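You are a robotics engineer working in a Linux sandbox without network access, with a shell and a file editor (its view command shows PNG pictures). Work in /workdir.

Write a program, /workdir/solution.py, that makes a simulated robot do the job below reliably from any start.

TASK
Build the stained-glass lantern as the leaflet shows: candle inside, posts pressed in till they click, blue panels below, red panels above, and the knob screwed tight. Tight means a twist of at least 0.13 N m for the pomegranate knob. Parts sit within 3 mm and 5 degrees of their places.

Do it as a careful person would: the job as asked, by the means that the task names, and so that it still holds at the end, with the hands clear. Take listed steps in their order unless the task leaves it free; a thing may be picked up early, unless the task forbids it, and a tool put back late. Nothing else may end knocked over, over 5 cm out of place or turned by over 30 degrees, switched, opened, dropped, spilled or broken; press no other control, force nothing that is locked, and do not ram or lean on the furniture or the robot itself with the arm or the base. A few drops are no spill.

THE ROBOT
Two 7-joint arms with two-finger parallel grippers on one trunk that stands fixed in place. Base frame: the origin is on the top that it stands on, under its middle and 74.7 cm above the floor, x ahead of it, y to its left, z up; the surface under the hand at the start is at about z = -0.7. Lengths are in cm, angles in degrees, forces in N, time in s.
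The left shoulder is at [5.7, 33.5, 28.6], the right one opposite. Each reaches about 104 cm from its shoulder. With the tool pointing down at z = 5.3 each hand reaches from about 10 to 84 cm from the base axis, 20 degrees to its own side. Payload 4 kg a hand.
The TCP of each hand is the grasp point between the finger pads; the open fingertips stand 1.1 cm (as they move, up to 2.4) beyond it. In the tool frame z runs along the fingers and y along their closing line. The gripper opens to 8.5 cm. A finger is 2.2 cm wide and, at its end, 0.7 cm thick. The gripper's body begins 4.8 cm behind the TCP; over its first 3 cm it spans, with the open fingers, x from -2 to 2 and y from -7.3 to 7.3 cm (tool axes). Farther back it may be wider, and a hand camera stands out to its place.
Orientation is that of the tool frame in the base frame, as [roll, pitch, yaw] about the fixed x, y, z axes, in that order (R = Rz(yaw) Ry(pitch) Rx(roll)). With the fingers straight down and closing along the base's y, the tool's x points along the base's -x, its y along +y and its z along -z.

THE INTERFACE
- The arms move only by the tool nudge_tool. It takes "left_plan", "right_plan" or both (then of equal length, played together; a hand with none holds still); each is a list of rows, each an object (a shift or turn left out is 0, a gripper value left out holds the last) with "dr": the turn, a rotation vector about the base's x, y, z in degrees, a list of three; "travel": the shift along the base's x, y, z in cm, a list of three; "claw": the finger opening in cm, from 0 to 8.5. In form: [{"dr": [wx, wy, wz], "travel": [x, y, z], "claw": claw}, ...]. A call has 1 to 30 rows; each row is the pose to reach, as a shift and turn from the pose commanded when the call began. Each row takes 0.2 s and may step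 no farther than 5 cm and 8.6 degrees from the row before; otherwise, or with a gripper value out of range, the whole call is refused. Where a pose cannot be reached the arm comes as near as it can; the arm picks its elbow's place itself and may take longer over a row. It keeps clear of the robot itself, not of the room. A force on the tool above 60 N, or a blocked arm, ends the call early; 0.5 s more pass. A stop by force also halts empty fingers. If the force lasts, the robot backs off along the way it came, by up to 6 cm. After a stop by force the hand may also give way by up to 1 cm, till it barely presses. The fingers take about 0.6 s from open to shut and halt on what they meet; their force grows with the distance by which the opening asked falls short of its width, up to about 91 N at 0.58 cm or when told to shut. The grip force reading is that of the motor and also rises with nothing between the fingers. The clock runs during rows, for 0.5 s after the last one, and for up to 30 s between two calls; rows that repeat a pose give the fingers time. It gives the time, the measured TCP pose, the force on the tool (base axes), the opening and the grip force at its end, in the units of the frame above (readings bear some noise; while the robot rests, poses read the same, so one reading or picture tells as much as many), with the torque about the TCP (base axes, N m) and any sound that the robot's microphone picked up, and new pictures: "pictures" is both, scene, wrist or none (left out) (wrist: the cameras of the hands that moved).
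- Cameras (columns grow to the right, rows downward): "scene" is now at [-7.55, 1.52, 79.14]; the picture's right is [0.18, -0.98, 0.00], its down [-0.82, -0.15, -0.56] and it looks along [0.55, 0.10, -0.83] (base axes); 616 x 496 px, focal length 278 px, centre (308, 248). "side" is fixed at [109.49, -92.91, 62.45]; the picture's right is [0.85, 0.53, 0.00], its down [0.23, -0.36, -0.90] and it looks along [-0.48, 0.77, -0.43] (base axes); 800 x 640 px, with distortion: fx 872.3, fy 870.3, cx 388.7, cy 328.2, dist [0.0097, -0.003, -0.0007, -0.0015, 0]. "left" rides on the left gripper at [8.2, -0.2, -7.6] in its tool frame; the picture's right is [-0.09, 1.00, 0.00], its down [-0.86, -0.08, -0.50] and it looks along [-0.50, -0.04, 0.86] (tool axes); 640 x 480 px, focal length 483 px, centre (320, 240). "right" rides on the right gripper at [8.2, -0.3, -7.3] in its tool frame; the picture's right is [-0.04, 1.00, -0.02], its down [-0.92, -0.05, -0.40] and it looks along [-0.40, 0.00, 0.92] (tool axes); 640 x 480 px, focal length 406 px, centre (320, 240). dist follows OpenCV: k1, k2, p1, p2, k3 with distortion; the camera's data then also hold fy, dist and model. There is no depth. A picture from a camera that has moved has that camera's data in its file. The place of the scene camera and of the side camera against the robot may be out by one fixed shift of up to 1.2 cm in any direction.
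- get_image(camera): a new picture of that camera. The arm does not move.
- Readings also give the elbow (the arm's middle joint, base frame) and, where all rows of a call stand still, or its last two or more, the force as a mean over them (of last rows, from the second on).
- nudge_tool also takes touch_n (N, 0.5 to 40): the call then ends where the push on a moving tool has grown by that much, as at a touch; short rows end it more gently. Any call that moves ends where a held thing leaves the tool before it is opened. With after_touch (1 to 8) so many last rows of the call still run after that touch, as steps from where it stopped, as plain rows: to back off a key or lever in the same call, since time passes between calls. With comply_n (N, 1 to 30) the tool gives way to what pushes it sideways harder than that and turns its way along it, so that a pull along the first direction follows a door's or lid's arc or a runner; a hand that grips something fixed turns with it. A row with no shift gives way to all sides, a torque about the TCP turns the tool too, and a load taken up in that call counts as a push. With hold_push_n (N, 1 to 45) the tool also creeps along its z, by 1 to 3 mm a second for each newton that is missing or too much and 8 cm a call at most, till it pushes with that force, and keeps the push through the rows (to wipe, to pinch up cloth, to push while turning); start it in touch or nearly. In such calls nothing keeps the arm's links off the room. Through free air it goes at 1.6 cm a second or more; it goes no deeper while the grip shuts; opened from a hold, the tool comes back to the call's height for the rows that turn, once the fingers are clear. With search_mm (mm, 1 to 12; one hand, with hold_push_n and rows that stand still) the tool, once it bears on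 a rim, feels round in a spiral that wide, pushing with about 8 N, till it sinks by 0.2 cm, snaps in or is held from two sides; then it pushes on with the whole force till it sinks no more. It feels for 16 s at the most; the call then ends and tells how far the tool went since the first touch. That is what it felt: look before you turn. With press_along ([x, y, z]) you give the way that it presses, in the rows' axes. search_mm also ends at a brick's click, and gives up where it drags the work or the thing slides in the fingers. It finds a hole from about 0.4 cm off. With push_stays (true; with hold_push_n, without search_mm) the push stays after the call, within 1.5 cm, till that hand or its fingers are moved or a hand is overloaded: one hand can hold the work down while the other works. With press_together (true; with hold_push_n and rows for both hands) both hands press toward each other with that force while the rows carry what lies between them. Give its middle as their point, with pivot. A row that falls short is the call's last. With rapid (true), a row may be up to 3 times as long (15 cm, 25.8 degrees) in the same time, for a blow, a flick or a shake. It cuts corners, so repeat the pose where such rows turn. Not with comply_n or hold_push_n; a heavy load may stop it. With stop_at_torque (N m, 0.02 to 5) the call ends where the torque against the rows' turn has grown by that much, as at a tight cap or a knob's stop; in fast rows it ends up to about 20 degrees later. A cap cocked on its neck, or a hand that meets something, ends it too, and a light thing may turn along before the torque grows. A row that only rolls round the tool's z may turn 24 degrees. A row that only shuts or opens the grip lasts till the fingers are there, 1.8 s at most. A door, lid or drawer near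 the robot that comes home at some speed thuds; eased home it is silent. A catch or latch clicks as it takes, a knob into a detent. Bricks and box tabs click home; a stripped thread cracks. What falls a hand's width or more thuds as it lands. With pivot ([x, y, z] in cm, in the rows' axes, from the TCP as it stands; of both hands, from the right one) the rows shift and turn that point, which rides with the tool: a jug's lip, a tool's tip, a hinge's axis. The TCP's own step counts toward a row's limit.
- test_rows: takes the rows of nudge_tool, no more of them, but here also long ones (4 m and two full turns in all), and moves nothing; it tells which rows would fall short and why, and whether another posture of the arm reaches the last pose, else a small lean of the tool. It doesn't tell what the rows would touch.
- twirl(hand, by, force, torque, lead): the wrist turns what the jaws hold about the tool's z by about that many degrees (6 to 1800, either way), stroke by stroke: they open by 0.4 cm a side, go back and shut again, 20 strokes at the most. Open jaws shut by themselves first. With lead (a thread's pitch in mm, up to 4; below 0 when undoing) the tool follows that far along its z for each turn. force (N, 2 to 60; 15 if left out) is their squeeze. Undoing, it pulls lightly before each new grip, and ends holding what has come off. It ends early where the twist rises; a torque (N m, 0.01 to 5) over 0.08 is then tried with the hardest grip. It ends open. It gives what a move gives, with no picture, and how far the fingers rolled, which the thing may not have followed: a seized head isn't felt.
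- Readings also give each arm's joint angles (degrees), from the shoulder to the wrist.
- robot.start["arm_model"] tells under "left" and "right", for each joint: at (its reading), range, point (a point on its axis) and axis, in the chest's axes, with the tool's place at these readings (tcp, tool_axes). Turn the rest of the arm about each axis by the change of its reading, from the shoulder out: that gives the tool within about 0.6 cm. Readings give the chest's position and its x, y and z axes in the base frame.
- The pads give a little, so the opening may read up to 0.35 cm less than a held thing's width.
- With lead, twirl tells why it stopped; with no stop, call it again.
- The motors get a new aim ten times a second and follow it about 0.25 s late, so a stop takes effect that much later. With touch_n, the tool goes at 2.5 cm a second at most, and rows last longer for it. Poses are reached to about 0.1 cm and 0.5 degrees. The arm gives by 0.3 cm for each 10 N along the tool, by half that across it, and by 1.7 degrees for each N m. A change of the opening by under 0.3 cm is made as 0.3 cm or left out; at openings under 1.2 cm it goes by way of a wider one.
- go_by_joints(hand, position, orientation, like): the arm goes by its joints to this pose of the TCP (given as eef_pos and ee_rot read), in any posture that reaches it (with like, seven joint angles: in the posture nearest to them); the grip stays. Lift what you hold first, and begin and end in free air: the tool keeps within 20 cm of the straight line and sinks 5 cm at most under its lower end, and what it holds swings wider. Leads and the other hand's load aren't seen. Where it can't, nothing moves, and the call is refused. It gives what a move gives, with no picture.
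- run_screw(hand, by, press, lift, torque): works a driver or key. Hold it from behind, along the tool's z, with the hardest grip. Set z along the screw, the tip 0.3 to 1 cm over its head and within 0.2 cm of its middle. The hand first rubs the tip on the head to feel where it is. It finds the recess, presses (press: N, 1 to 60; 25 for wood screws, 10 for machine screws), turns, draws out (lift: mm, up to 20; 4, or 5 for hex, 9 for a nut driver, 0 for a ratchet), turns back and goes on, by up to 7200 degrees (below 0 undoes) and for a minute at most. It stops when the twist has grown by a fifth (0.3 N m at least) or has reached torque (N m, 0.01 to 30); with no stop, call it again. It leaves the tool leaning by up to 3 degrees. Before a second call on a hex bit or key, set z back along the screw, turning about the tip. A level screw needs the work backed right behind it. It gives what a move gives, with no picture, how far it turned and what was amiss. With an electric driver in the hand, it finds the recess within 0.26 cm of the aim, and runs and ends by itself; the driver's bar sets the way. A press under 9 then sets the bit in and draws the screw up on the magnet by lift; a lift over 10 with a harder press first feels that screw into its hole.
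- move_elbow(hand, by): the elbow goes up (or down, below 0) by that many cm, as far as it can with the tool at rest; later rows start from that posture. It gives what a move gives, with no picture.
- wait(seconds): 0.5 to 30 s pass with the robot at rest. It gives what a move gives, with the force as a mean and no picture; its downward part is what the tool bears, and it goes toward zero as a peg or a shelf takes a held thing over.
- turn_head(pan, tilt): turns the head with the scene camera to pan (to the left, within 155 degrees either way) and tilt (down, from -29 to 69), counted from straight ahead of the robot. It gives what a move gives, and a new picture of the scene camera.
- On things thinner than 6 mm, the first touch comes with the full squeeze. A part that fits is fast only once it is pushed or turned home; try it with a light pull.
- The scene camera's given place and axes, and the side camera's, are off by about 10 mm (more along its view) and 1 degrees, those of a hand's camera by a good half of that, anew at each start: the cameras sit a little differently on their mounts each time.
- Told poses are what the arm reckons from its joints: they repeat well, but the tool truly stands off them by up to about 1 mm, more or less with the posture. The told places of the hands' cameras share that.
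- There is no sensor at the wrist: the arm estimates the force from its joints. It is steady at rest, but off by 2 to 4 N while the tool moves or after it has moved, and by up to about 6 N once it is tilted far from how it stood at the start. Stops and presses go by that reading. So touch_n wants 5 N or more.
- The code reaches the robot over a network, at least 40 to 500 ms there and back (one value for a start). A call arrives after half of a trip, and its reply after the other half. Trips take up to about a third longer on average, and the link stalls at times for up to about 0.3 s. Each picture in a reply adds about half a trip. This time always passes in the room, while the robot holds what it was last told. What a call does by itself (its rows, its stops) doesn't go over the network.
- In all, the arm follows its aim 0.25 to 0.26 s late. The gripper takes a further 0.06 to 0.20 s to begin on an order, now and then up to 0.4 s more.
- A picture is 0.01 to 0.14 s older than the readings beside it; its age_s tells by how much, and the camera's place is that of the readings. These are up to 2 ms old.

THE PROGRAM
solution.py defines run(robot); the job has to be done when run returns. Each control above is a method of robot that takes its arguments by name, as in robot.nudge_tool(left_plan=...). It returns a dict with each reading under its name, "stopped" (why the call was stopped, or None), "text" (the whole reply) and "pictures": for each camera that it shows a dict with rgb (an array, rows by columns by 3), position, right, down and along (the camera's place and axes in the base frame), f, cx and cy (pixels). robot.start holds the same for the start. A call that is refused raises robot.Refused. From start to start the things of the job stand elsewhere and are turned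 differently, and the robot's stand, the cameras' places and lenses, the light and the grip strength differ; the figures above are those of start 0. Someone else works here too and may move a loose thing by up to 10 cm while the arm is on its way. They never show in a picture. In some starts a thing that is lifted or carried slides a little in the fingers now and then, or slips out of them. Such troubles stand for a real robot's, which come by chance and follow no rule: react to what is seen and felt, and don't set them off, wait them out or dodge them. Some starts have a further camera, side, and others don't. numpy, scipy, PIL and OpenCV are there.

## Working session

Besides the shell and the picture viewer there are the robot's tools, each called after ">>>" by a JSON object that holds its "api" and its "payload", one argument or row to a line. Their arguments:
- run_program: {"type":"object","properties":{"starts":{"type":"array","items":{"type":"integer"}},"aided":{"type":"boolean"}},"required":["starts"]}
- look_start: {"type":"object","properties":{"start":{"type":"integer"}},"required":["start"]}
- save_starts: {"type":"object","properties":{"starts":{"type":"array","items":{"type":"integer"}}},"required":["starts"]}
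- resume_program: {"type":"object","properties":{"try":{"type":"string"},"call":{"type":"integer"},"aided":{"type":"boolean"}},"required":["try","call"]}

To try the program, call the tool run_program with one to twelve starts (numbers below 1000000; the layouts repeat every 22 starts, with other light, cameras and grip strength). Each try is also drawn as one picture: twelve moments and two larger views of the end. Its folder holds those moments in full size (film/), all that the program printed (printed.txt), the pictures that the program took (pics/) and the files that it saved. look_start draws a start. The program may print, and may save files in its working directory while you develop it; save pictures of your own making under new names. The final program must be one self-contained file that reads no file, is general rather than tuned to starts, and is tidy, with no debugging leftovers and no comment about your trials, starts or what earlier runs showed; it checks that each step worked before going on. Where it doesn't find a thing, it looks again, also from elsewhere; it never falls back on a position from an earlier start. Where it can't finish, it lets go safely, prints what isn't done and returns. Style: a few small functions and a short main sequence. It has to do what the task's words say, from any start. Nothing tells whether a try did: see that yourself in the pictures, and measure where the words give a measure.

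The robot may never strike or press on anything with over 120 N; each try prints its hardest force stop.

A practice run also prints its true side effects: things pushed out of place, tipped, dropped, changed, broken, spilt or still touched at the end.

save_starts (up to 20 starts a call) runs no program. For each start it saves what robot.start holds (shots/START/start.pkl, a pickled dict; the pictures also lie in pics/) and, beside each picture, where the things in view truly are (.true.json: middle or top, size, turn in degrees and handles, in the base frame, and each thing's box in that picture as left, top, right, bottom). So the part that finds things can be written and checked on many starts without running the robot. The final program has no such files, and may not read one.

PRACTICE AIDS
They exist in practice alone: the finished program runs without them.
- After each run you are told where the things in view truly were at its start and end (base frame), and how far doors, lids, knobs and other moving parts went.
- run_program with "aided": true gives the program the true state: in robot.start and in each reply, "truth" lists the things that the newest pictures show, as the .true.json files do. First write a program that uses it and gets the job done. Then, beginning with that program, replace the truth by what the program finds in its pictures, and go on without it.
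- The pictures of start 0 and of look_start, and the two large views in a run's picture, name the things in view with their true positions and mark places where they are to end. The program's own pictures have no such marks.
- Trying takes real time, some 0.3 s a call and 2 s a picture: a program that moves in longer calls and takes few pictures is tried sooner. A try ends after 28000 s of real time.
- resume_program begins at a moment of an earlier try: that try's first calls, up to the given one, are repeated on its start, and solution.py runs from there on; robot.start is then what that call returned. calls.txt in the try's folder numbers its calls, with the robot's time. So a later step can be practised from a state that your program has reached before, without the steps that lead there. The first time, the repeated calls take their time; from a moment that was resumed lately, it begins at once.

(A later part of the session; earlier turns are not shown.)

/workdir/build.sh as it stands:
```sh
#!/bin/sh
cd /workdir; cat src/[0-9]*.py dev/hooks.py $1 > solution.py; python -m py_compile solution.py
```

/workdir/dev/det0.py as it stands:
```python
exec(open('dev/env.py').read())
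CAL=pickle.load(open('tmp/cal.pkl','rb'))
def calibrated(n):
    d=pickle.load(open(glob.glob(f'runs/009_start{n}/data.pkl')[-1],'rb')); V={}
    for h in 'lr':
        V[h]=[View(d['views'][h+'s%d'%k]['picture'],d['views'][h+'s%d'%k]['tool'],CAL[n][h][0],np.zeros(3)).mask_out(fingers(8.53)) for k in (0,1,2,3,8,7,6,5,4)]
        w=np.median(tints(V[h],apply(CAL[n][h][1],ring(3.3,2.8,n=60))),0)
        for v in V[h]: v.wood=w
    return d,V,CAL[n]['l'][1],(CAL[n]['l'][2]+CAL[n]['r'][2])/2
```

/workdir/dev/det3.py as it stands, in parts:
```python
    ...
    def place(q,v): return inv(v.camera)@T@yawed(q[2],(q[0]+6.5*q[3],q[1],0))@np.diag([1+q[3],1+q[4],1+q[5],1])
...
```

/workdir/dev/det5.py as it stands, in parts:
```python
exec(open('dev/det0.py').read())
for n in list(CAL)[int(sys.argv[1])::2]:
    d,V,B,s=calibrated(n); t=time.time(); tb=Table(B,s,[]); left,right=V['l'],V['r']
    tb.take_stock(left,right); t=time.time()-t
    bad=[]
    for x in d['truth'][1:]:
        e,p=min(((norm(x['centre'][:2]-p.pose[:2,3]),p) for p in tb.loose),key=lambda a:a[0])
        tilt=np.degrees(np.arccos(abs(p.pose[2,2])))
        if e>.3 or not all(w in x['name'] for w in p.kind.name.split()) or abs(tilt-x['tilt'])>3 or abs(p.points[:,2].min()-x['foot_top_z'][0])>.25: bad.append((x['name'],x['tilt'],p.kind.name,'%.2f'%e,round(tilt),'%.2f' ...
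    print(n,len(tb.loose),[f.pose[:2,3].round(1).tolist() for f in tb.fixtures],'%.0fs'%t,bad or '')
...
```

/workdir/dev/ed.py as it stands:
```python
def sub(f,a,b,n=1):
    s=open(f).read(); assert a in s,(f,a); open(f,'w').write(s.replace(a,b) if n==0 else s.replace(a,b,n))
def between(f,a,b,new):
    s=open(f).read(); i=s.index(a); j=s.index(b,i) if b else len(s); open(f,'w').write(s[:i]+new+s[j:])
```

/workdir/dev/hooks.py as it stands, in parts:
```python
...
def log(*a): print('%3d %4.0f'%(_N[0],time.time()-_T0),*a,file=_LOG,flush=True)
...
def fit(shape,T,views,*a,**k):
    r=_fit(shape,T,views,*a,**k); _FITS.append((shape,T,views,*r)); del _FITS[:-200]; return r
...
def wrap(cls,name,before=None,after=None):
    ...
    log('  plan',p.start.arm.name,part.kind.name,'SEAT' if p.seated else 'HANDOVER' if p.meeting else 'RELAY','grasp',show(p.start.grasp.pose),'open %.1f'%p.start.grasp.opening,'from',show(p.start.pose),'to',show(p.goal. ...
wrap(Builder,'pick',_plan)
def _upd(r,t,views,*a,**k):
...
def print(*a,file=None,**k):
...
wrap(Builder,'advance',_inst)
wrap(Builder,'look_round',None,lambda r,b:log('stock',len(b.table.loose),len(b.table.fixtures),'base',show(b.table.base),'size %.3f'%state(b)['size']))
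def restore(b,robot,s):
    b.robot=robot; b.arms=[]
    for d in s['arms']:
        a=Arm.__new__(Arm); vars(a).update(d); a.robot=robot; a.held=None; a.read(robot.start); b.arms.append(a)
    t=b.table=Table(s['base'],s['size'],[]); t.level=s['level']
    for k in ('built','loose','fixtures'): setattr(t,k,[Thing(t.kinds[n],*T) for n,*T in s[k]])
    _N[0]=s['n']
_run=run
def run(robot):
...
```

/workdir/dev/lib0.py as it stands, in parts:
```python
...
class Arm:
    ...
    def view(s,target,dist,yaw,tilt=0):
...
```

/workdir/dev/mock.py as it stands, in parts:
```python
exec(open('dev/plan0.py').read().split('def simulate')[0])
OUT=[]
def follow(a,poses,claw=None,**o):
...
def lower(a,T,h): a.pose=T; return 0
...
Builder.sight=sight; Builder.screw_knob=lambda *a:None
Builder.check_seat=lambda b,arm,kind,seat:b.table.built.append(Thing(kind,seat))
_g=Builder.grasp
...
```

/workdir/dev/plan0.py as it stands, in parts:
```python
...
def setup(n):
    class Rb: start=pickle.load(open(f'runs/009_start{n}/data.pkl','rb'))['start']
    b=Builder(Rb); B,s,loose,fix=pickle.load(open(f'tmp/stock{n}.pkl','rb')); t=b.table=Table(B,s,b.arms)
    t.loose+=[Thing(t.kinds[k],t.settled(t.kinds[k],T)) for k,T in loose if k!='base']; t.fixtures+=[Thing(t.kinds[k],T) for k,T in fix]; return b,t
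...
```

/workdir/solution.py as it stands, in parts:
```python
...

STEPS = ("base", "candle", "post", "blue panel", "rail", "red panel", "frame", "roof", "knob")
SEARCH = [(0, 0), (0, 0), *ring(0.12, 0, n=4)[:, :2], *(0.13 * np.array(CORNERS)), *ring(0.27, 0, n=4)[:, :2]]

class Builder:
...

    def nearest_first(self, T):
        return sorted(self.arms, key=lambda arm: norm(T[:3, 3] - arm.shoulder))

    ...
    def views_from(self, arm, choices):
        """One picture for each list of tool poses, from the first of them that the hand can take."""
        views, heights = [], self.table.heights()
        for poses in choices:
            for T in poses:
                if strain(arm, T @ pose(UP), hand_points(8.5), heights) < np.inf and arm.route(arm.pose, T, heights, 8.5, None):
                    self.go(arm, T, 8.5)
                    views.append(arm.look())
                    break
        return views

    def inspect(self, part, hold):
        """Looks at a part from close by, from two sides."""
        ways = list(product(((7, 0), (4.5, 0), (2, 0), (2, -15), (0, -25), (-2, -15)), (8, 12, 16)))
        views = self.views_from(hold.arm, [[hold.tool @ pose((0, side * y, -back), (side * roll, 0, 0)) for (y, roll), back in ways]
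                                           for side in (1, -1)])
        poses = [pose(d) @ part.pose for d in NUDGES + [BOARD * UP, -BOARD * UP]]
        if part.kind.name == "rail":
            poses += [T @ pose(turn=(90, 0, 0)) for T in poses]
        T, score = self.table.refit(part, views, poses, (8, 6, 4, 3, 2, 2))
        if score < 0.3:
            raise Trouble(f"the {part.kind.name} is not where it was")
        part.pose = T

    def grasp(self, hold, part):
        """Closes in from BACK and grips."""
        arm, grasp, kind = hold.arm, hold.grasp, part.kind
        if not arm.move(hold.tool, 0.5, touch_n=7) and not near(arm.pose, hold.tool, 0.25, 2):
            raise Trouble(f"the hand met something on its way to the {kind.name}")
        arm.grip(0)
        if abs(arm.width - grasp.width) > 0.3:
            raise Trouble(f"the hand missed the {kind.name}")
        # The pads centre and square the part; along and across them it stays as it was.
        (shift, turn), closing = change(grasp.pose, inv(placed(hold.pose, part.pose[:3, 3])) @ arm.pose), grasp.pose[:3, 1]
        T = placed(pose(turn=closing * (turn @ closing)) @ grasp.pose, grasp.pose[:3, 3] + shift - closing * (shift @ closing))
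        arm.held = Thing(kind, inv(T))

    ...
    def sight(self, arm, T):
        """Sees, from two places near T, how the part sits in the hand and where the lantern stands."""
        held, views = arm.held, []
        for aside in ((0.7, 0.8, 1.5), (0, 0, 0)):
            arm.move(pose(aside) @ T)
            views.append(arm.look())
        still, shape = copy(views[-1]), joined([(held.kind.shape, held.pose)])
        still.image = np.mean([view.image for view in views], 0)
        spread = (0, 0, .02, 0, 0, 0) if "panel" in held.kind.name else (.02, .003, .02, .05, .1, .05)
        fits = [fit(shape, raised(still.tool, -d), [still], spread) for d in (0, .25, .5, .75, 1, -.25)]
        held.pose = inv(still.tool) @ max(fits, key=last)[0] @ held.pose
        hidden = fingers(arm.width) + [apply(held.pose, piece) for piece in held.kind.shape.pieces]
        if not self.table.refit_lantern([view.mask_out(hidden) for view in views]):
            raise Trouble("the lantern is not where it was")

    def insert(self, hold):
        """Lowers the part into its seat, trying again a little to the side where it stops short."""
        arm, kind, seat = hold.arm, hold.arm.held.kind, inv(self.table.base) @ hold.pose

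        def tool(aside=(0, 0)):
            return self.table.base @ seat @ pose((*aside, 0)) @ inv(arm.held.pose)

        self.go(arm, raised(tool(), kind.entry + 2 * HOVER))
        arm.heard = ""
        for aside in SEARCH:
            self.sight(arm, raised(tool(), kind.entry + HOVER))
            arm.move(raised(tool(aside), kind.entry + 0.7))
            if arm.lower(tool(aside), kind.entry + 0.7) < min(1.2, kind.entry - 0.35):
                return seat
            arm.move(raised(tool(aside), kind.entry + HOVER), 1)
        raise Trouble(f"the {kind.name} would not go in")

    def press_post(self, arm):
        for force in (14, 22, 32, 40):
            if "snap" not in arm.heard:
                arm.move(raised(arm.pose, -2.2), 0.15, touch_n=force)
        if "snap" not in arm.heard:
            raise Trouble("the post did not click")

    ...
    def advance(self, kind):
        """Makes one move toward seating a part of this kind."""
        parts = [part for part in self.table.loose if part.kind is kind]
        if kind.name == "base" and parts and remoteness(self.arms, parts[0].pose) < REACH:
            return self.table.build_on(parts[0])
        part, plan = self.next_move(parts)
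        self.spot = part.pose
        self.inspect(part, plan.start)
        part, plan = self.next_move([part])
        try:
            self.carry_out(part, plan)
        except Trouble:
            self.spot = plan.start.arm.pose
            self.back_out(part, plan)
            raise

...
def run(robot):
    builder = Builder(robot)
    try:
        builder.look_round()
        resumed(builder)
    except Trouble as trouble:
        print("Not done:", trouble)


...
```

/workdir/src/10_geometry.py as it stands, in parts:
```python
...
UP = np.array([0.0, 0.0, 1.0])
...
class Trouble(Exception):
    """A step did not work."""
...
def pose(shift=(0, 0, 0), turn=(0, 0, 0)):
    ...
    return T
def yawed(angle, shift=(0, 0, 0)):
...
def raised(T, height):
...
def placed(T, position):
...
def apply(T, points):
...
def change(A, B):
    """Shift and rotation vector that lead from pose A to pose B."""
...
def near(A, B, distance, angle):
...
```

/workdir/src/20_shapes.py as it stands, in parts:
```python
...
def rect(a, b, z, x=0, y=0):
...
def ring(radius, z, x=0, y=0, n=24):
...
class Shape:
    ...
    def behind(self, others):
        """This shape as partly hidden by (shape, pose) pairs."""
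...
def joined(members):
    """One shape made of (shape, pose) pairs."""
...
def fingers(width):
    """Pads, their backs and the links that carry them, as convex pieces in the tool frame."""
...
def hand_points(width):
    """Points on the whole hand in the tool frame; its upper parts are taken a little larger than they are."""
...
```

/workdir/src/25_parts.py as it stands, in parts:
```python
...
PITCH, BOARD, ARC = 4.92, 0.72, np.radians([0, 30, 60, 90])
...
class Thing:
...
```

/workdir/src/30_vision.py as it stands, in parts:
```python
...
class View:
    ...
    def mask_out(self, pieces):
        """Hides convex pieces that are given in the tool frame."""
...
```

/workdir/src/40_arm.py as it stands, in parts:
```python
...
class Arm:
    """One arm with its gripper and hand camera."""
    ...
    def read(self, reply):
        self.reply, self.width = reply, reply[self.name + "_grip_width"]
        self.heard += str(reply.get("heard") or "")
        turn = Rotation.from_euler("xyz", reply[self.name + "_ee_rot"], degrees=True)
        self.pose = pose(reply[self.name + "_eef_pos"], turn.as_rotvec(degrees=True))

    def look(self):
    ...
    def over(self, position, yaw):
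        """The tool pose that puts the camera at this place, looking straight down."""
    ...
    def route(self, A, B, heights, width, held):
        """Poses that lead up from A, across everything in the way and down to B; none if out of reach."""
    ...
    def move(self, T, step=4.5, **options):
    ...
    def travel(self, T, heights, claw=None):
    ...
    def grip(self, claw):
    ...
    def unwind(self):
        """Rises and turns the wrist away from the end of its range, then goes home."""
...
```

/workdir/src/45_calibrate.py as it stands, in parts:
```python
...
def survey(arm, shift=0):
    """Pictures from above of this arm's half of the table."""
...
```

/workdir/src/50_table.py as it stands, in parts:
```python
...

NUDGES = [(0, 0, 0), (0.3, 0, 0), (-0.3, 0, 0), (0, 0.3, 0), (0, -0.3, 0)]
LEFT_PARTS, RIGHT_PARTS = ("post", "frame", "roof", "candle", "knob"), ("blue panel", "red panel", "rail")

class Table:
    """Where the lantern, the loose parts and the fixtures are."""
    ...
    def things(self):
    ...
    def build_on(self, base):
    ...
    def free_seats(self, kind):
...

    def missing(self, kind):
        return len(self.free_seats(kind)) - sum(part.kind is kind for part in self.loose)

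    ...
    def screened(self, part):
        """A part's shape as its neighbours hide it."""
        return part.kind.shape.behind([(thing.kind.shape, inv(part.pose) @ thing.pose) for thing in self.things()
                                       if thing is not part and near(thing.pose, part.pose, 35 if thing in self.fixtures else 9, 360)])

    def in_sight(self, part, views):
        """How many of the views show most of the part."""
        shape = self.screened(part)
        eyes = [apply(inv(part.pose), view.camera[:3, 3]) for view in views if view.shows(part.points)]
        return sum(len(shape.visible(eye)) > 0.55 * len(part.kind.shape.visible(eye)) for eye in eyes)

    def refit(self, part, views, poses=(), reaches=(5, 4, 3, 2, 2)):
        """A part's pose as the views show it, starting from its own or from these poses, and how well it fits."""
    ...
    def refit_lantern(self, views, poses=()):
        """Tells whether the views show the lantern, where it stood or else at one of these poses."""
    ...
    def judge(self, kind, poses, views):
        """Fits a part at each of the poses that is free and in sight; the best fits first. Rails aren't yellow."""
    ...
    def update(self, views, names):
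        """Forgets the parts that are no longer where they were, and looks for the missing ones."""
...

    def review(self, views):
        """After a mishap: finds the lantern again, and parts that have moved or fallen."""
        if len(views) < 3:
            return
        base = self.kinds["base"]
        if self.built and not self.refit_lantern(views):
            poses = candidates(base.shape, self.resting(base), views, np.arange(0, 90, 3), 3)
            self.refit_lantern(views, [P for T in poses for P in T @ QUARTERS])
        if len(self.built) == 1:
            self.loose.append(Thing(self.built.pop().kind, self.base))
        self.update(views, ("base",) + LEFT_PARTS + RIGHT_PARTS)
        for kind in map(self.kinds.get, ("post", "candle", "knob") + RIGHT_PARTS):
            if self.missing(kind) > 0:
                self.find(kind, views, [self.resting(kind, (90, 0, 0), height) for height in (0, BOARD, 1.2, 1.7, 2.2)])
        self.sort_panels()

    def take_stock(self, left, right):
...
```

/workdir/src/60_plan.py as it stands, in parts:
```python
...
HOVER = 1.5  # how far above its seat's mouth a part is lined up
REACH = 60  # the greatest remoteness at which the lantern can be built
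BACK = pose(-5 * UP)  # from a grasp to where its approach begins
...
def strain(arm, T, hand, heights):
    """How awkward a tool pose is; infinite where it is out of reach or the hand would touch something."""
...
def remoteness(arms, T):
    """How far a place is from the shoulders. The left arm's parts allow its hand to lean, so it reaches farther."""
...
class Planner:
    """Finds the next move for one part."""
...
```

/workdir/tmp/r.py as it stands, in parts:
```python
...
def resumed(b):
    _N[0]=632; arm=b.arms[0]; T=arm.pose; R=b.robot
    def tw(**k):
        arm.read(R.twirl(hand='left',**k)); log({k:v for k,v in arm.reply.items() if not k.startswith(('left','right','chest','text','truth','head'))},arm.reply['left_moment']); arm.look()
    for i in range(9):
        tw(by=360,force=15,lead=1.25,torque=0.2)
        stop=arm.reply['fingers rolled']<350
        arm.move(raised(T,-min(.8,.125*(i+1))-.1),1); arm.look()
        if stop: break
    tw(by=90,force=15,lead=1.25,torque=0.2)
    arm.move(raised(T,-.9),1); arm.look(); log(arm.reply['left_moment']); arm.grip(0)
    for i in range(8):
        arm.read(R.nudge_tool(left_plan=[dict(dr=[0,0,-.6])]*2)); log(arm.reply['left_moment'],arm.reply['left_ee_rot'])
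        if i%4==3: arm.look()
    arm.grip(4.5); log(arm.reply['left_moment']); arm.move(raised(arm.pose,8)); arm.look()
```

```bash
cd /workdir && export OMP_NUM_THREADS=1 OPENBLAS_NUM_THREADS=1; cat > src/70_job.py <<'E'
# ---------------------------------------------------------------- the job

STEPS = ("base", "candle", "post", "blue panel", "rail", "red panel", "frame", "roof", "knob")
SEARCH = np.vstack([np.zeros((2, 3)), ring(0.12, 0, n=4), rect(0.13, 0.13, 0), ring(0.28, 0, n=4)])
LEAD = 0.125  # the pitch of the knob's thread
TIGHT = 0.2  # N m that must be felt on the knob; this leaves room for the reading's error


class Builder:
    """Both arms at work."""

    def __init__(self, robot):
        self.robot, self.arms = robot, [Arm(robot, "left"), Arm(robot, "right")]
        for arm in self.arms:
            arm.unwind()
        (left, right), bases, sizes = zip(*map(calibrate, self.arms))
        self.table = Table(placed(bases[0], np.mean(bases, 0)[:3, 3]), np.mean(sizes), self.arms)
        self.table.take_stock(left, right)
        self.spot, self.shifts = self.table.base, cycle((5, 0, -3))

    def to_do(self):
        return [kind for kind in map(self.table.kinds.get, STEPS) if self.table.free_seats(kind)]

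    def nearest_first(self, T):
        return sorted(self.arms, key=lambda arm: norm(T[:3, 3] - arm.shoulder))

    def park(self, but=None):
        for arm in self.arms:
            if arm is not but and not arm.held and not near(arm.pose, arm.home, 1, 5):
                arm.travel(arm.home, self.table.heights())

    def go(self, arm, T, claw=None):
        self.park(but=arm)
        arm.travel(T, self.table.heights(), claw)

    # looking

    def views_from(self, arm, choices):
        """One picture for each list of tool poses, from the first of them that the hand can take."""
        views, heights = [], self.table.heights()
        for poses in choices:
            for T in poses:
                clear = strain(arm, T @ pose(UP), hand_points(8.5), heights) < np.inf
                if clear and arm.route(arm.pose, T, heights, 8.5, None):
                    self.go(arm, T, 8.5)
                    views.append(arm.look())
                    break
        return views

    def close_views(self, hold):
        """Pictures from both sides of a hold."""
        ways = list(product(((7, 0), (4.5, 0), (2, 0), (2, -15), (0, -25), (-2, -15)), (8, 12, 16)))
        return self.views_from(hold.arm, [[hold.tool @ pose((0, side * y, -back), (side * roll, 0, 0))
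                                           for (y, roll), back in ways] for side in (1, -1)])

    def inspect(self, part, hold):
        poses = [pose(d) @ part.pose for d in NUDGES + [BOARD * UP, -BOARD * UP]]
        if part.kind.name == "rail":
            poses += [T @ pose(turn=(90, 0, 0)) for T in poses]
        T, score = self.table.refit(part, self.close_views(hold), poses, (8, 6, 4, 3, 2, 2))
        if score < 0.36:
            self.table.loose.remove(part)
            raise Trouble(f"the {part.kind.name} is not where it was")
        part.pose = T

    def sight(self, arm, T):
        """Sees, from two places near T, how the part sits in the hand and where the lantern stands."""
        held, views = arm.held, []
        for aside in ((0.7, 0.8, 1.5), (0, 0, 0)):
            arm.move(pose(aside) @ T)
            views.append(arm.look())
        still, shape = copy(views[-1]), joined([(held.kind.shape, held.pose)])
        still.image = np.mean([view.image for view in views], 0)
        spread = (0, 0, .02, 0, 0, 0) if "panel" in held.kind.name else (.03, .003, .03, .05, .15, .05)
        fits = [fit(shape, raised(still.tool, -d), [still], spread) for d in (0, .25, .5, .75, 1, -.25)]
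        held.pose = inv(still.tool) @ max(fits, key=last)[0] @ held.pose
        hidden = fingers(arm.width) + [apply(held.pose, piece) for piece in held.kind.shape.pieces]
        if not self.table.refit_lantern([view.mask_out(hidden) for view in views]):
            raise Trouble("the lantern is not where it was")

    def check_seat(self, part, hold, short):
        """Sees that a part which was let go is in its place. Short is how far above it the hand felt it stop."""
        T, score = fit(self.table.screened(part), part.pose, self.close_views(hold), (.03, .03, .3, .5, .5, .3))
        proud = (Thing(part.kind, T).points - part.points)[:, 2].max()
        if score < 0.3 or proud > (0.28 if short > 0.28 else 0.5):
            raise Trouble(f"the {part.kind.name} does not sit in its place")
        self.table.built.append(Thing(part.kind, inv(self.table.base) @ part.pose))

    def look_again(self):
        """Looks from all round at the place of a mishap and then, while something is missing, at the whole table."""
        arms = self.nearest_first(self.spot)
        overhead = [arms[0].over(z * UP, 180 + twist) for z, twist in product((30, 36, 42), (0, 60, -60))]
        around = [pose((*self.spot[:2, 3], 0), lean) @ overhead for lean in ring(18, 0, n=6)]
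        self.table.review(self.views_from(arms[0], around))
        for arm in arms:
            if any(self.table.missing(kind) > 0 for kind in self.to_do()):
                self.go(arm, arm.home, 8.5)
                self.table.review(survey(arm, next(self.shifts)))

    # handling

    def grasp(self, hold, part):
        """Closes in from BACK and grips."""
        arm, grasp, kind = hold.arm, hold.grasp, part.kind
        if not arm.move(hold.tool, 0.5, touch_n=7) and not near(arm.pose, hold.tool, 0.25, 2):
            raise Trouble(f"the hand met something on its way to the {kind.name}")
        arm.grip(0)
        if abs(arm.width - grasp.width) > 0.3:
            raise Trouble(f"the hand missed the {kind.name}")
        # The pads centre and square the part; along and across them it stays as it was.
        shift, turn = change(grasp.pose, inv(placed(hold.pose, part.pose[:3, 3])) @ arm.pose)
        closing = np.outer(grasp.pose[:3, 1], grasp.pose[:3, 1])
        T = placed(pose(turn=closing @ turn) @ grasp.pose, grasp.pose[:3, 3] + shift - closing @ shift)
        arm.held = Thing(kind, inv(T))

    def pick(self, part, hold):
        self.go(hold.arm, hold.tool @ BACK, hold.grasp.opening)
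        self.grasp(hold, part)
        self.table.loose.remove(part)
        hold.arm.move(raised(hold.arm.pose, 2.5), 0.9)

    def release(self, hold):
        hold.arm.held = None
        hold.arm.grip(hold.grasp.opening)
        hold.arm.move(hold.arm.pose @ BACK, 1.5)

    def hand_over(self, giver, taker):
        self.go(giver.arm, giver.pose @ inv(giver.arm.held.pose))
        self.go(taker.arm, taker.tool @ BACK @ BACK @ BACK, taker.grasp.opening)
        taker.arm.move(taker.tool @ BACK, 2)
        self.grasp(taker, Thing(giver.arm.held.kind, taker.pose))
        self.release(giver)
        giver.arm.move(giver.arm.pose @ BACK @ BACK)

    def set_down(self, part, hold):
        T = hold.pose @ inv(hold.arm.held.pose)
        self.go(hold.arm, raised(T, 2))
        hold.arm.lower(T, 2)
        self.release(hold)
        self.table.loose.insert(0, Thing(part.kind, hold.pose, part.redness))

    def insert(self, hold):
        """Lowers the part into its seat, trying a little to the side where it meets a rim; gives the height left."""
        arm, kind, seat = hold.arm, hold.arm.held.kind, inv(self.table.base) @ hold.pose

        def tool(aside=(0, 0, 0)):
            return hold.pose @ pose(aside) @ inv(arm.held.pose)

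        self.go(arm, raised(tool(), kind.entry + 2 * HOVER))
        arm.heard = ""
        for aside in SEARCH:
            self.sight(arm, raised(tool(), kind.entry + HOVER))
            hold.pose = self.table.base @ seat
            arm.move(raised(tool(aside), kind.entry + 0.7))
            short = arm.lower(tool(aside), kind.entry + 0.7)
            if short < min(1.2, kind.entry - 0.35):
                return short
            arm.move(raised(tool(aside), kind.entry + HOVER), 1)
        raise Trouble(f"the {kind.name} would not go in")

    def press_post(self, arm):
        for force in (18, 28, 40, 40):
            arm.move(raised(arm.pose, -3.4), 0.15, touch_n=force)
            if "snap" in arm.heard:
                return 0
        raise Trouble("the post did not click")

    def tighten(self, arm):
        """Gives the knob a slow last twist while holding the lantern down; returns the torque that it bore."""
        arm.grip(0)
        arm.follow([arm.pose @ yawed(a) for a in np.linspace(0, 12, 30)], stop_at_torque=TIGHT + 0.06, hold_push_n=10)
        loaded = arm.torque
        arm.grip(4)
        return loaded - arm.torque

    def screw_knob(self, hold, short):
        """Runs the knob down its thread, setting the hand back on its axis after each turn."""
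        arm, T = hold.arm, hold.pose @ inv(hold.arm.held.pose)
        arm.held = None
        for _ in range(12):
            arm.read(self.robot.twirl(hand=arm.name, by=360, force=15, lead=10 * LEAD, torque=0.15))
            short, stopped = max(0, short - LEAD * arm.reply["fingers rolled"] / 360), arm.reply["stopped"]
            arm.move(raised(T, short), 1)
            if stopped and self.tighten(arm) > TIGHT:
                return short
        raise Trouble("the knob did not come tight")

    def seat(self, kind, hold):
        short = self.insert(hold)
        if kind.name == "post":
            short = self.press_post(hold.arm)
        if kind.name == "knob":
            short = self.screw_knob(hold, short)
        self.release(hold)
        self.check_seat(Thing(kind, hold.pose), hold, short)

    def carry_out(self, part, plan):
        """Follows a plan. After a mishap empty hands draw back, and a part that is still held is put back."""
        try:
            self.pick(part, plan.start)
            if plan.meeting:
                self.hand_over(*plan.meeting)
            if plan.seated:
                self.seat(part.kind, plan.goal)
            else:
                self.set_down(part, plan.goal)
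        except Trouble:
            self.spot = plan.start.arm.pose
            holds = {hold.arm: hold for hold in (plan.goal, plan.start)}.values()
            for hold in sorted(holds, key=lambda hold: bool(hold.arm.held)):
                if hold.arm.held:
                    self.set_down(part, hold)
                else:
                    self.release(hold)
            raise

    def next_move(self, parts):
        """A part and a plan: to seat one of these parts, to move one to a better place, or to clear one's neighbour."""
        planner = cache(lambda part: Planner(self.nearest_first(part.pose), self.table, part))
        neighbours = [other for distance, part, other in product((3, 6, 10), parts, self.table.loose)
                      if other.kind.name != "post" and other not in parts and near(part.pose, other.pose, distance, 360)]
        options = [*product(parts, [Planner.to_seat]), *product(dict.fromkeys(parts + neighbours), [Planner.to_better_place])]
        for part, method in options:
            if plan := method(planner(part)):
                return part, plan
        raise Trouble(f"no {self.to_do()[0].name} is found where a hand can take it")

    def advance(self, kind):
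        """Makes one move toward seating a part of this kind."""
        parts = [part for part in self.table.loose if part.kind is kind]
        if kind.name == "base" and parts and remoteness(self.arms, parts[0].pose) < REACH:
            return self.table.build_on(parts[0])
        part, plan = self.next_move(parts)
        self.spot = part.pose
        self.inspect(part, plan.start)
        self.carry_out(*self.next_move([part] if part in parts else parts))

    def build(self):
        mishaps = 0
        for _ in range(50):
            if self.to_do() and mishaps < 10:
                try:
                    self.advance(self.to_do()[0])
                except Trouble as trouble:
                    print("Looking again:", trouble)
                    mishaps += 1
                    self.look_again()


def run(robot):
    builder = None
    try:
        builder = Builder(robot)
        builder.build()
        builder.park()
    except (Trouble, robot.Refused) as trouble:
        print("Stopped:", trouble)
    undone = [kind.name for kind in builder.to_do()] if builder else STEPS
    print("Not done: " + ", ".join(undone) if undone else "The lantern is built.")


E
python - <<'E'
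exec(open('dev/ed.py').read())
f='src/40_arm.py'
sub(f,'''        self.reply, self.width = reply, reply[self.name + "_grip_width"]''','''        self.reply, self.width, self.torque = reply, reply[self.name + "_grip_width"], reply[self.name + "_moment"][2]''')
f='src/50_table.py'
between(f,'        return part.kind.shape.behind(','    def in_sight','''        close = [thing for thing in self.things() if norm((thing.pose - part.pose)[:2, 3]) < (35 if thing in self.fixtures else 9)]
        return part.kind.shape.behind([(thing.kind.shape, inv(part.pose) @ thing.pose) for thing in close if thing is not part])

''')
sub(f,'''        self.update(views, ("base",) + LEFT_PARTS + RIGHT_PARTS)
''','''        self.update(views, ("base",) + LEFT_PARTS + RIGHT_PARTS)
        self.find_at_seats(views)
''')
sub(f,'''    def review(''','''    def find_at_seats(self, views):
        """Finds a part that was left in or on its place. It counts as built if it sits right and needs no force."""
        kind = self.to_do()[0]
        for seat in self.free_seats(kind):
            fits = self.judge(kind, [raised(seat, h) for h in np.arange(0, kind.entry + 0.3, 0.4)], views)
            if fits and fits[0][1] > 0.5 and self.missing(kind) > 0:
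                if near(fits[0][0], seat, 0.28, 2.5) and kind.name not in ("post", "knob"):
                    self.built.append(Thing(kind, inv(self.base) @ seat))
                else:
                    self.loose.append(Thing(kind, fits[0][0], 1 if kind.name == "red panel" else -1))

    def review(''')
sub(f,'''    def missing(''','''    def to_do(self):
        return [kind for kind in map(self.kinds.get, STEPS) if self.free_seats(kind)]

    def missing(''')
sub(f,'NUDGES = ','STEPS = ("base", "candle", "post", "blue panel", "rail", "red panel", "frame", "roof", "knob")\nNUDGES = ')
sub(f,'("base",) + LEFT_PARTS + RIGHT_PARTS','STEPS')
f='src/70_job.py'
between(f,'STEPS = ','SEARCH','')
between(f,'    def to_do(','    def nearest_first','')
sub(f,'self.to_do()','self.table.to_do()',0); sub(f,'builder.to_do()','builder.table.to_do()')
f='dev/hooks.py'
sub(f,"wrap(Builder,'pick',_plan)","wrap(Builder,'carry_out',_plan)\nwrap(Builder,'tighten',None,lambda r,*a:log('  TORQUE %.2f'%r))")
sub(f,"'look_round',None,lambda r,b:","'__init__',None,lambda r,b,*a:")
sub(f,"    _N[0]=s['n']\n","    _N[0]=s['n']; b.spot,b.shifts=t.base,cycle((5,0,-3))\ndef resumed(b): b.build(); b.park(); print('to do',[k.name for k in b.table.to_do()])\n")
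sub('dev/plan0.py',"b=Builder(Rb);","b=Builder.__new__(Builder); b.arms=[Arm(Rb,'left'),Arm(Rb,'right')];")
sub('dev/mock.py',"lambda b,arm,kind,seat:b.table.built.append(Thing(kind,seat))","lambda b,part,hold,short:(len(b.close_views(hold))<2 and OUT.append('!CHECK'),b.table.built.append(Thing(part.kind,inv(b.table.base)@part.pose)))")
E
(python dev/mock.py 23 24 27 28 32 35 & python dev/mock.py 36 38 39 41 43; wait); ./build.sh
```

```text
36 relay(l base [65.  4.]->[48. -2.]) l l l l l r r r r r r r r10 r r r r l l l 24s
38 relay(l base [54.  8.]->[44.  8.]) l10 l l l l r r r r r r r r r r r r l l l 26s
39 l10 l l l l r r r r r l r HAND(r rail [ 48. -43.]->[ 34. -24.]) r r r r r l l l 24s
41 l30 l20 l10 l10 l r r r r r r r10 FAIL rail no rail is found where a hand can take it 13s
43 l l10 l l l r r r r r r r relay(r rail [ 20. -41.]->[ 34. -40.]) r r r r r l l10 l 23s
23 l30 l20 l20 l l r r r r r r HAND(r rail [ 34. -59.]->[30. 12.]) l HAND(r rail [ 38. -35.]->[30. 12.]) l r r r r l10 l20 r 27s
24 l l10 l l l r r r r r20 r r r r r r r l l l 21s
27 l l10 l10 l10 l r r r r r r10 r relay(r rail [ 23. -35.]->[ 30. -40.]) r r r r r l10 l20 relay(l knob [42. 39.]->[42. 24.]) r 27s
28 l30 l30 l10 l10 l r r r r r r r r r r r r l10 l20 r 20s
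32 l l l l l r r r r r r r relay(r rail [ 54. -15.]->[ 38. -24.]) r r r r r l l l 22s
35 relay(l base [55.  3.]->[52.  0.]) l30 l10 l l l r r r r r r10 r r r r r r l l l 23s
```

```bash
cd /workdir && export OMP_NUM_THREADS=1 OPENBLAS_NUM_THREADS=1; sed -i 's/^for n in list(CAL)\[int(sys.argv\[1\])::2\]:/for n in (list(CAL)[int(sys.argv[1])::2] if int(sys.argv[1])<2 else [int(sys.argv[1])]):/' dev/det5.py; python dev/det5.py 41; python dev/mock.py 41
```

```text
41 20 [[23.5, -4.8], [56.6, 11.6], [52.7, -44.4]] 36s [('cross rail', 0, 'blue panel', '7.95', 0, '0.11'), ('lantern roof', 0, 'roof', '0.05', 0, '0.27')]
41 l30 l20 l10 l10 l r r r r r r r10 FAIL rail no rail is found where a hand can take it 14s
```

>>> {"api": "run_program", "payload": {
  "starts": [23,24,30,41],
  "aided": true
}}

```text
start 23: the program ran to its end; ended at 686 s after 303 calls; force stops 0; side effects: none; picture: runs/016_start23/film.png
truly, at the start (base frame, cm): lantern base middle [49.7, -15.7, 0.9], turned -64.0 degrees; lantern candle middle [46.0, 4.5, 2.8], turned 28.0 degrees; blue lattice panel middle [61.5, -49.8, 3.7], turned -98.0 degrees; red lattice panel middle [59.4, -36.2, 3.7], turned 87.0 degrees; cross rail middle [34.5, -58.5, 0.1], turned 97.0 degrees; blue lattice panel middle [51.4, -49.0, 3.7], turned 97.0 degrees; red lattice panel middle [49.8, -36.2, 3.7], turned 85.0 degrees; cross rail middle [37.8, -34.5, 0.8], turned 90.0 degrees; blue lattice panel middle [53.9, -36.0, 3.7], turned -93.0 degrees; red lattice panel middle [62.1, -37.4, 3.7], turned -101.0 degrees; cross rail middle [40.6, -53.6, 0.8], turned -30.0 degrees; blue lattice panel middle [56.9, -48.7, 3.7], turned 87.0 degrees; red lattice panel middle [46.0, -48.8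, 3.7], turned -89.0 degrees; cross rail middle [43.9, -34.7, 0.8], turned -130.0 degrees; top frame middle [63.1, 8.0, 0.9], turned -96.0 degrees; lantern roof middle [66.2, 19.9, 3.4], turned 93.0 degrees
truly, at the end (base frame, cm): lantern base middle [49.7, -15.6, 0.9], turned -64.0 degrees; lantern candle middle [49.7, -15.7, 4.3], turned -30.0 degrees; blue lattice panel middle [61.5, -49.8, 3.7], turned -98.0 degrees; red lattice panel middle [26.0, 8.0, 2.9], turned 90.0 degrees; cross rail middle [34.5, -58.5, 0.1], turned 97.0 degrees; blue lattice panel middle [51.4, -49.0, 3.7], turned 97.0 degrees; red lattice panel middle [49.8, -36.2, 3.7], turned 85.0 degrees; cross rail middle [37.8, -34.5, 0.8], turned 90.0 degrees; blue lattice panel middle [53.9, -36.0, 3.7], turned -93.0 degrees; red lattice panel middle [30.4, 12.0, -0.3], turned -90.0 degrees; cross rail middle [40.6, -53.6, 0.8], turned -30.0 degrees; blue lattice panel middle [56.9, -48.7, 3.7], turned 87.0 degrees; red lattice panel middle [46.0, -48.8, 3.7], turned -89.0 degrees; cross rail middle [43.9, -34.7, 0.8], turned -130.0 degrees; top frame middle [63.1, 8.0, 0.9], turned -96.0 degrees; lantern roof middle [66.2, 19.9, 3.4], turned 93.0 degrees
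Looking again: the candle does not sit in its place
Looking again: no candle is found where a hand can take it
Looking again: the right arm could not get to [ 50. -48.  16.]
Looking again: the right arm could not get to [ 50. -48.  16.]
Looking again: the right arm could not get to [ 50. -48.  16.]
Looking again: the right arm could not get to [ 50. -48.  16.]
Looking again: the right arm could not get to [ 50. -48.  16.]
Looking again: the right arm could not get to [ 50. -48.  16.]
Looking again: the right arm could not get to [ 50. -48.  16.]
Looking again: the right arm could not get to [ 50. -48.  16.]
Not done: base, candle, post, blue panel, rail, red panel, frame, roof, knob
calls 303 wall 660

start 24: the program ran to its end; ended at 698 s after 323 calls; force stops 0; side effects: none; picture: runs/016_start24/film.png
truly, at the start (base frame, cm): lantern base middle [53.4, 2.0, 1.4], turned -73.0 degrees; lantern candle middle [35.1, 21.0, 3.2], turned 172.0 degrees; blue lattice panel middle [57.1, -32.3, 4.0], turned -87.0 degrees; red lattice panel middle [56.9, -18.4, 4.0], turned 79.0 degrees; cross rail middle [40.3, -38.3, 1.3], turned 104.0 degrees; blue lattice panel middle [65.6, -29.7, 4.0], turned 83.0 degrees; red lattice panel middle [61.9, -18.0, 4.0], turned -106.0 degrees; cross rail middle [40.2, -33.2, 1.3], turned 118.0 degrees; blue lattice panel middle [46.7, -18.1, 4.0], turned -86.0 degrees; red lattice panel middle [50.9, -18.3, 4.0], turned 96.0 degrees; cross rail middle [34.6, -21.5, 0.9], turned 47.0 degrees; blue lattice panel middle [54.5, -29.9, 4.0], turned 88.0 degrees; red lattice panel middle [46.2, -29.2, 4.0], turned -95.0 degrees; cross rail middle [22.8, -32.4, 0.5], turned 175.0 degrees; top frame middle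 [56.0, 24.6, 1.3], turned -164.0 degrees; lantern roof middle [55.9, 39.7, 3.8], turned 79.0 degrees
truly, at the end (base frame, cm): lantern base middle [53.5, 2.0, 1.4], turned -73.0 degrees; lantern candle middle [53.4, 1.9, 3.7], turned 164.0 degrees; blue lattice panel middle [57.2, -32.3, 4.0], turned -87.0 degrees; red lattice panel middle [58.5, -18.4, 2.2], turned 92.0 degrees; cross rail middle [40.3, -38.3, 1.3], turned 104.0 degrees; blue lattice panel middle [51.9, 6.6, 6.1], turned 17.0 degrees; red lattice panel middle [64.5, -18.1, 2.1], turned -92.0 degrees; cross rail middle [40.2, -33.2, 1.3], turned 118.0 degrees; blue lattice panel middle [47.2, -18.0, 2.0], turned -89.0 degrees; red lattice panel middle [53.3, -18.0, 2.1], turned 89.0 degrees; cross rail middle [34.6, -21.5, 0.9], turned 47.0 degrees; blue lattice panel middle [58.2, 3.4, 6.1], turned 107.0 degrees; red lattice panel middle [46.2, -29.2, 4.0], turned -95.0 degrees; cross rail middle [22.8, -32.4, 0.5], turned 175.0 degrees; top frame middle [56.0, 24.6, 1.3], turned -164.0 degrees; lantern roof middle [55.9, 39.7, 3.8], turned 79.0 degrees
Looking again: a part slipped from the right hand
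Looking again: the right arm could not get to [55. -3. 28.]
Stopped: the right arm could not get to [56. -6. 21.]
Not done: blue panel, rail, red panel, frame, roof, knob
calls 323 wall 729

start 30: the program ran to its end; ended at 210 s after 104 calls; force stops 0; side effects: none; picture: runs/016_start30/film.png
truly, at the start (base frame, cm): lantern base middle [53.7, 5.6, 0.7], turned -96.0 degrees; lantern candle middle [30.5, 24.9, 1.8], turned 151.0 degrees; blue lattice panel middle [47.2, -26.9, 3.4], turned 94.0 degrees; red lattice panel middle [57.1, -13.1, 3.4], turned -86.0 degrees; cross rail middle [16.9, -20.8, -0.1], turned 55.0 degrees; blue lattice panel middle [63.4, -25.8, 3.4], turned -86.0 degrees; red lattice panel middle [49.6, -15.0, 3.4], turned -97.0 degrees; cross rail middle [41.5, -32.6, 0.6], turned -174.0 degrees; blue lattice panel middle [52.6, -26.6, 3.4], turned 94.0 degrees; red lattice panel middle [44.2, -13.7, 3.4], turned -74.0 degrees; cross rail middle [16.8, -30.1, -0.1], turned 13.0 degrees; blue lattice panel middle [56.0, -26.0, 3.4], turned 87.0 degrees; red lattice panel middle [60.5, -14.4, 3.4], turned 107.0 degrees; cross rail middle [36.2, -10.0, 0.6], turned 52.0 degrees; top frame middle [57.0, 29.6, 0.7], turned 37.0 degrees; lantern roof middle [51.0, 47.0, 3.2], turned -6.0 degrees
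truly, at the end (base frame, cm): lantern base middle [34.8, 20.0, 1.7], turned -119.0 degrees; lantern candle middle [30.3, 24.9, 5.3], turned 151.0 degrees; blue lattice panel middle [47.2, -26.9, 3.4], turned 94.0 degrees; red lattice panel middle [57.1, -13.1, 3.4], turned -86.0 degrees; cross rail middle [16.9, -20.8, -0.1], turned 55.0 degrees; blue lattice panel middle [63.4, -25.8, 3.4], turned -86.0 degrees; red lattice panel middle [49.6, -15.0, 3.4], turned -97.0 degrees; cross rail middle [41.5, -32.6, 0.6], turned -174.0 degrees; blue lattice panel middle [52.6, -26.6, 3.4], turned 94.0 degrees; red lattice panel middle [44.2, -13.7, 3.4], turned -74.0 degrees; cross rail middle [16.8, -30.1, -0.1], turned 13.0 degrees; blue lattice panel middle [56.0, -26.0, 3.4], turned 87.0 degrees; red lattice panel middle [60.5, -14.4, 3.4], turned 107.0 degrees; cross rail middle [36.2, -10.0, 0.6], turned 52.0 degrees; top frame middle [57.0, 29.7, 0.7], turned 36.0 degrees; lantern roof middle [51.1, 47.2, 3.2], turned -6.0 degrees
Looking again: the left arm could not get to [31. 25.  6.]
Stopped: the left arm could not get to [42.  2. 20.]
Not done: candle, post, blue panel, rail, red panel, frame, roof, knob
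calls 104 wall 263

start 41: the simulator could not run this start; take another
```

```bash
cd /workdir && cat runs/016_start30/log.txt | cut -c1-330 | head -34
```

```text
 70  192 stock 21 5 base [53.75 5.60 -0.69] y84.5 t0.0 size 1.025
 70  192 ADVANCE base
 74  214   fit inspect 0.76 d[ 0.01 -0.02  0.  ] r[ 0.  0. -0.] [0.76 0.76 0.76]
 74  215   plan left base RELAY grasp [0.00 4.15 3.84] y180.0 t0.0 open 6.8 from [53.75 5.62 -0.69] y84.5 t0.0 to [46.00 8.00 -0.69] y84.5 t0.0
 76  219     l  {'touch_n': 7} [49.63, 6.07, 3.11] F [-0.3, -0.3, 0.0] w 6.84 0.1 
 77  220     l  {} [49.6, 6.07, 3.13] F [0.5, -0.4, 0.0] w 4.75 31.7 
 80  227     l  {'touch_n': 6} [41.89, 8.34, 3.14] F [-0.2, 0.4, -3.2] w 4.75 31.1 stopped in row 14: touch
 80  227    left [ 0.02 -0.1   0.01] of 2.0
 81  228     l  {} [41.89, 8.35, 3.14] F [-0.5, 0.8, 0.3] w 6.84 0.2 
 82  229 ADVANCE base
 82  229 ADVANCE candle
 86  234   fit inspect 0.54 d[ 0.04  0.01 -0.03] r[0.  0.  7.9] [0.5  0.49 0.49]
 86  235   plan left candle SEAT grasp [-0.31 0.00 5.01] y180.0 t10.0 open 5.5 from [30.62 24.87 -0.69] y160.3 t0.0 to [46.00 8.00 0.61] y144.5 t0.0
 88  238     l  {'touch_n': 7} [30.89, 24.74, 4.29] F [-0.5, 0.1, -0.4] w 5.52 0.0 
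 89  239     l  {} [30.89, 24.74, 4.3] F [-0.6, 0.1, -0.3] w 3.43 32.2 
 93  245      true in hand [ 0.13  0.01 -0.04] tilt 0
 95  247      true in hand [ 0.1   0.01 -0.05] tilt 0
 95  247   fit sight 0.71 d[-0.02 -0.   -0.23] r[-0.  0.  0.] [0.45 0.35 0.34]
 95  247   fit sight 0.65 d[-0.1  -0.09 -0.  ] r[-0.   0.   0.1] [0.65 0.65 0.32]
 97  250     l  {'touch_n': 6} [46.4, 7.68, 6.66] F [0.5, -1.5, -1.7] w 3.43 31.8 stopped in row 9: touch
 97  250    left [ 0.09 -0.05  1.29] of 2.3
100  253      true in hand [ 0.14 -0.03 -0.28] tilt 0
102  255      true in hand [ 0.16 -0.03 -0.29] tilt 0
102  255   TROUBLE in sight the lantern is not where it was
102  255   fit sight 0.56 d[-0.07 -0.   -0.27] r[ 0. -0. -0.] [0.34 0.31 0.29]
102  255   fit sight 0.17 d[-0.22  0.1   0.  ] r[-0.  -0.  -0.1] [0.17 0.14 0.11]
103  260   TROUBLE in carry_out the left arm could not get to [31. 25.  6.]
103  260   TROUBLE in advance the left arm could not get to [31. 25.  6.]
103  260 PRINT Looking again: the left arm could not get to [31. 25.  6.]
104  263 PRINT Stopped: the left arm could not get to [42.  2. 20.]
104  263 PRINT Not done: candle, post, blue panel, rail, red panel, frame, roof, knob
104  263 PRINT calls 104 wall 263
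```

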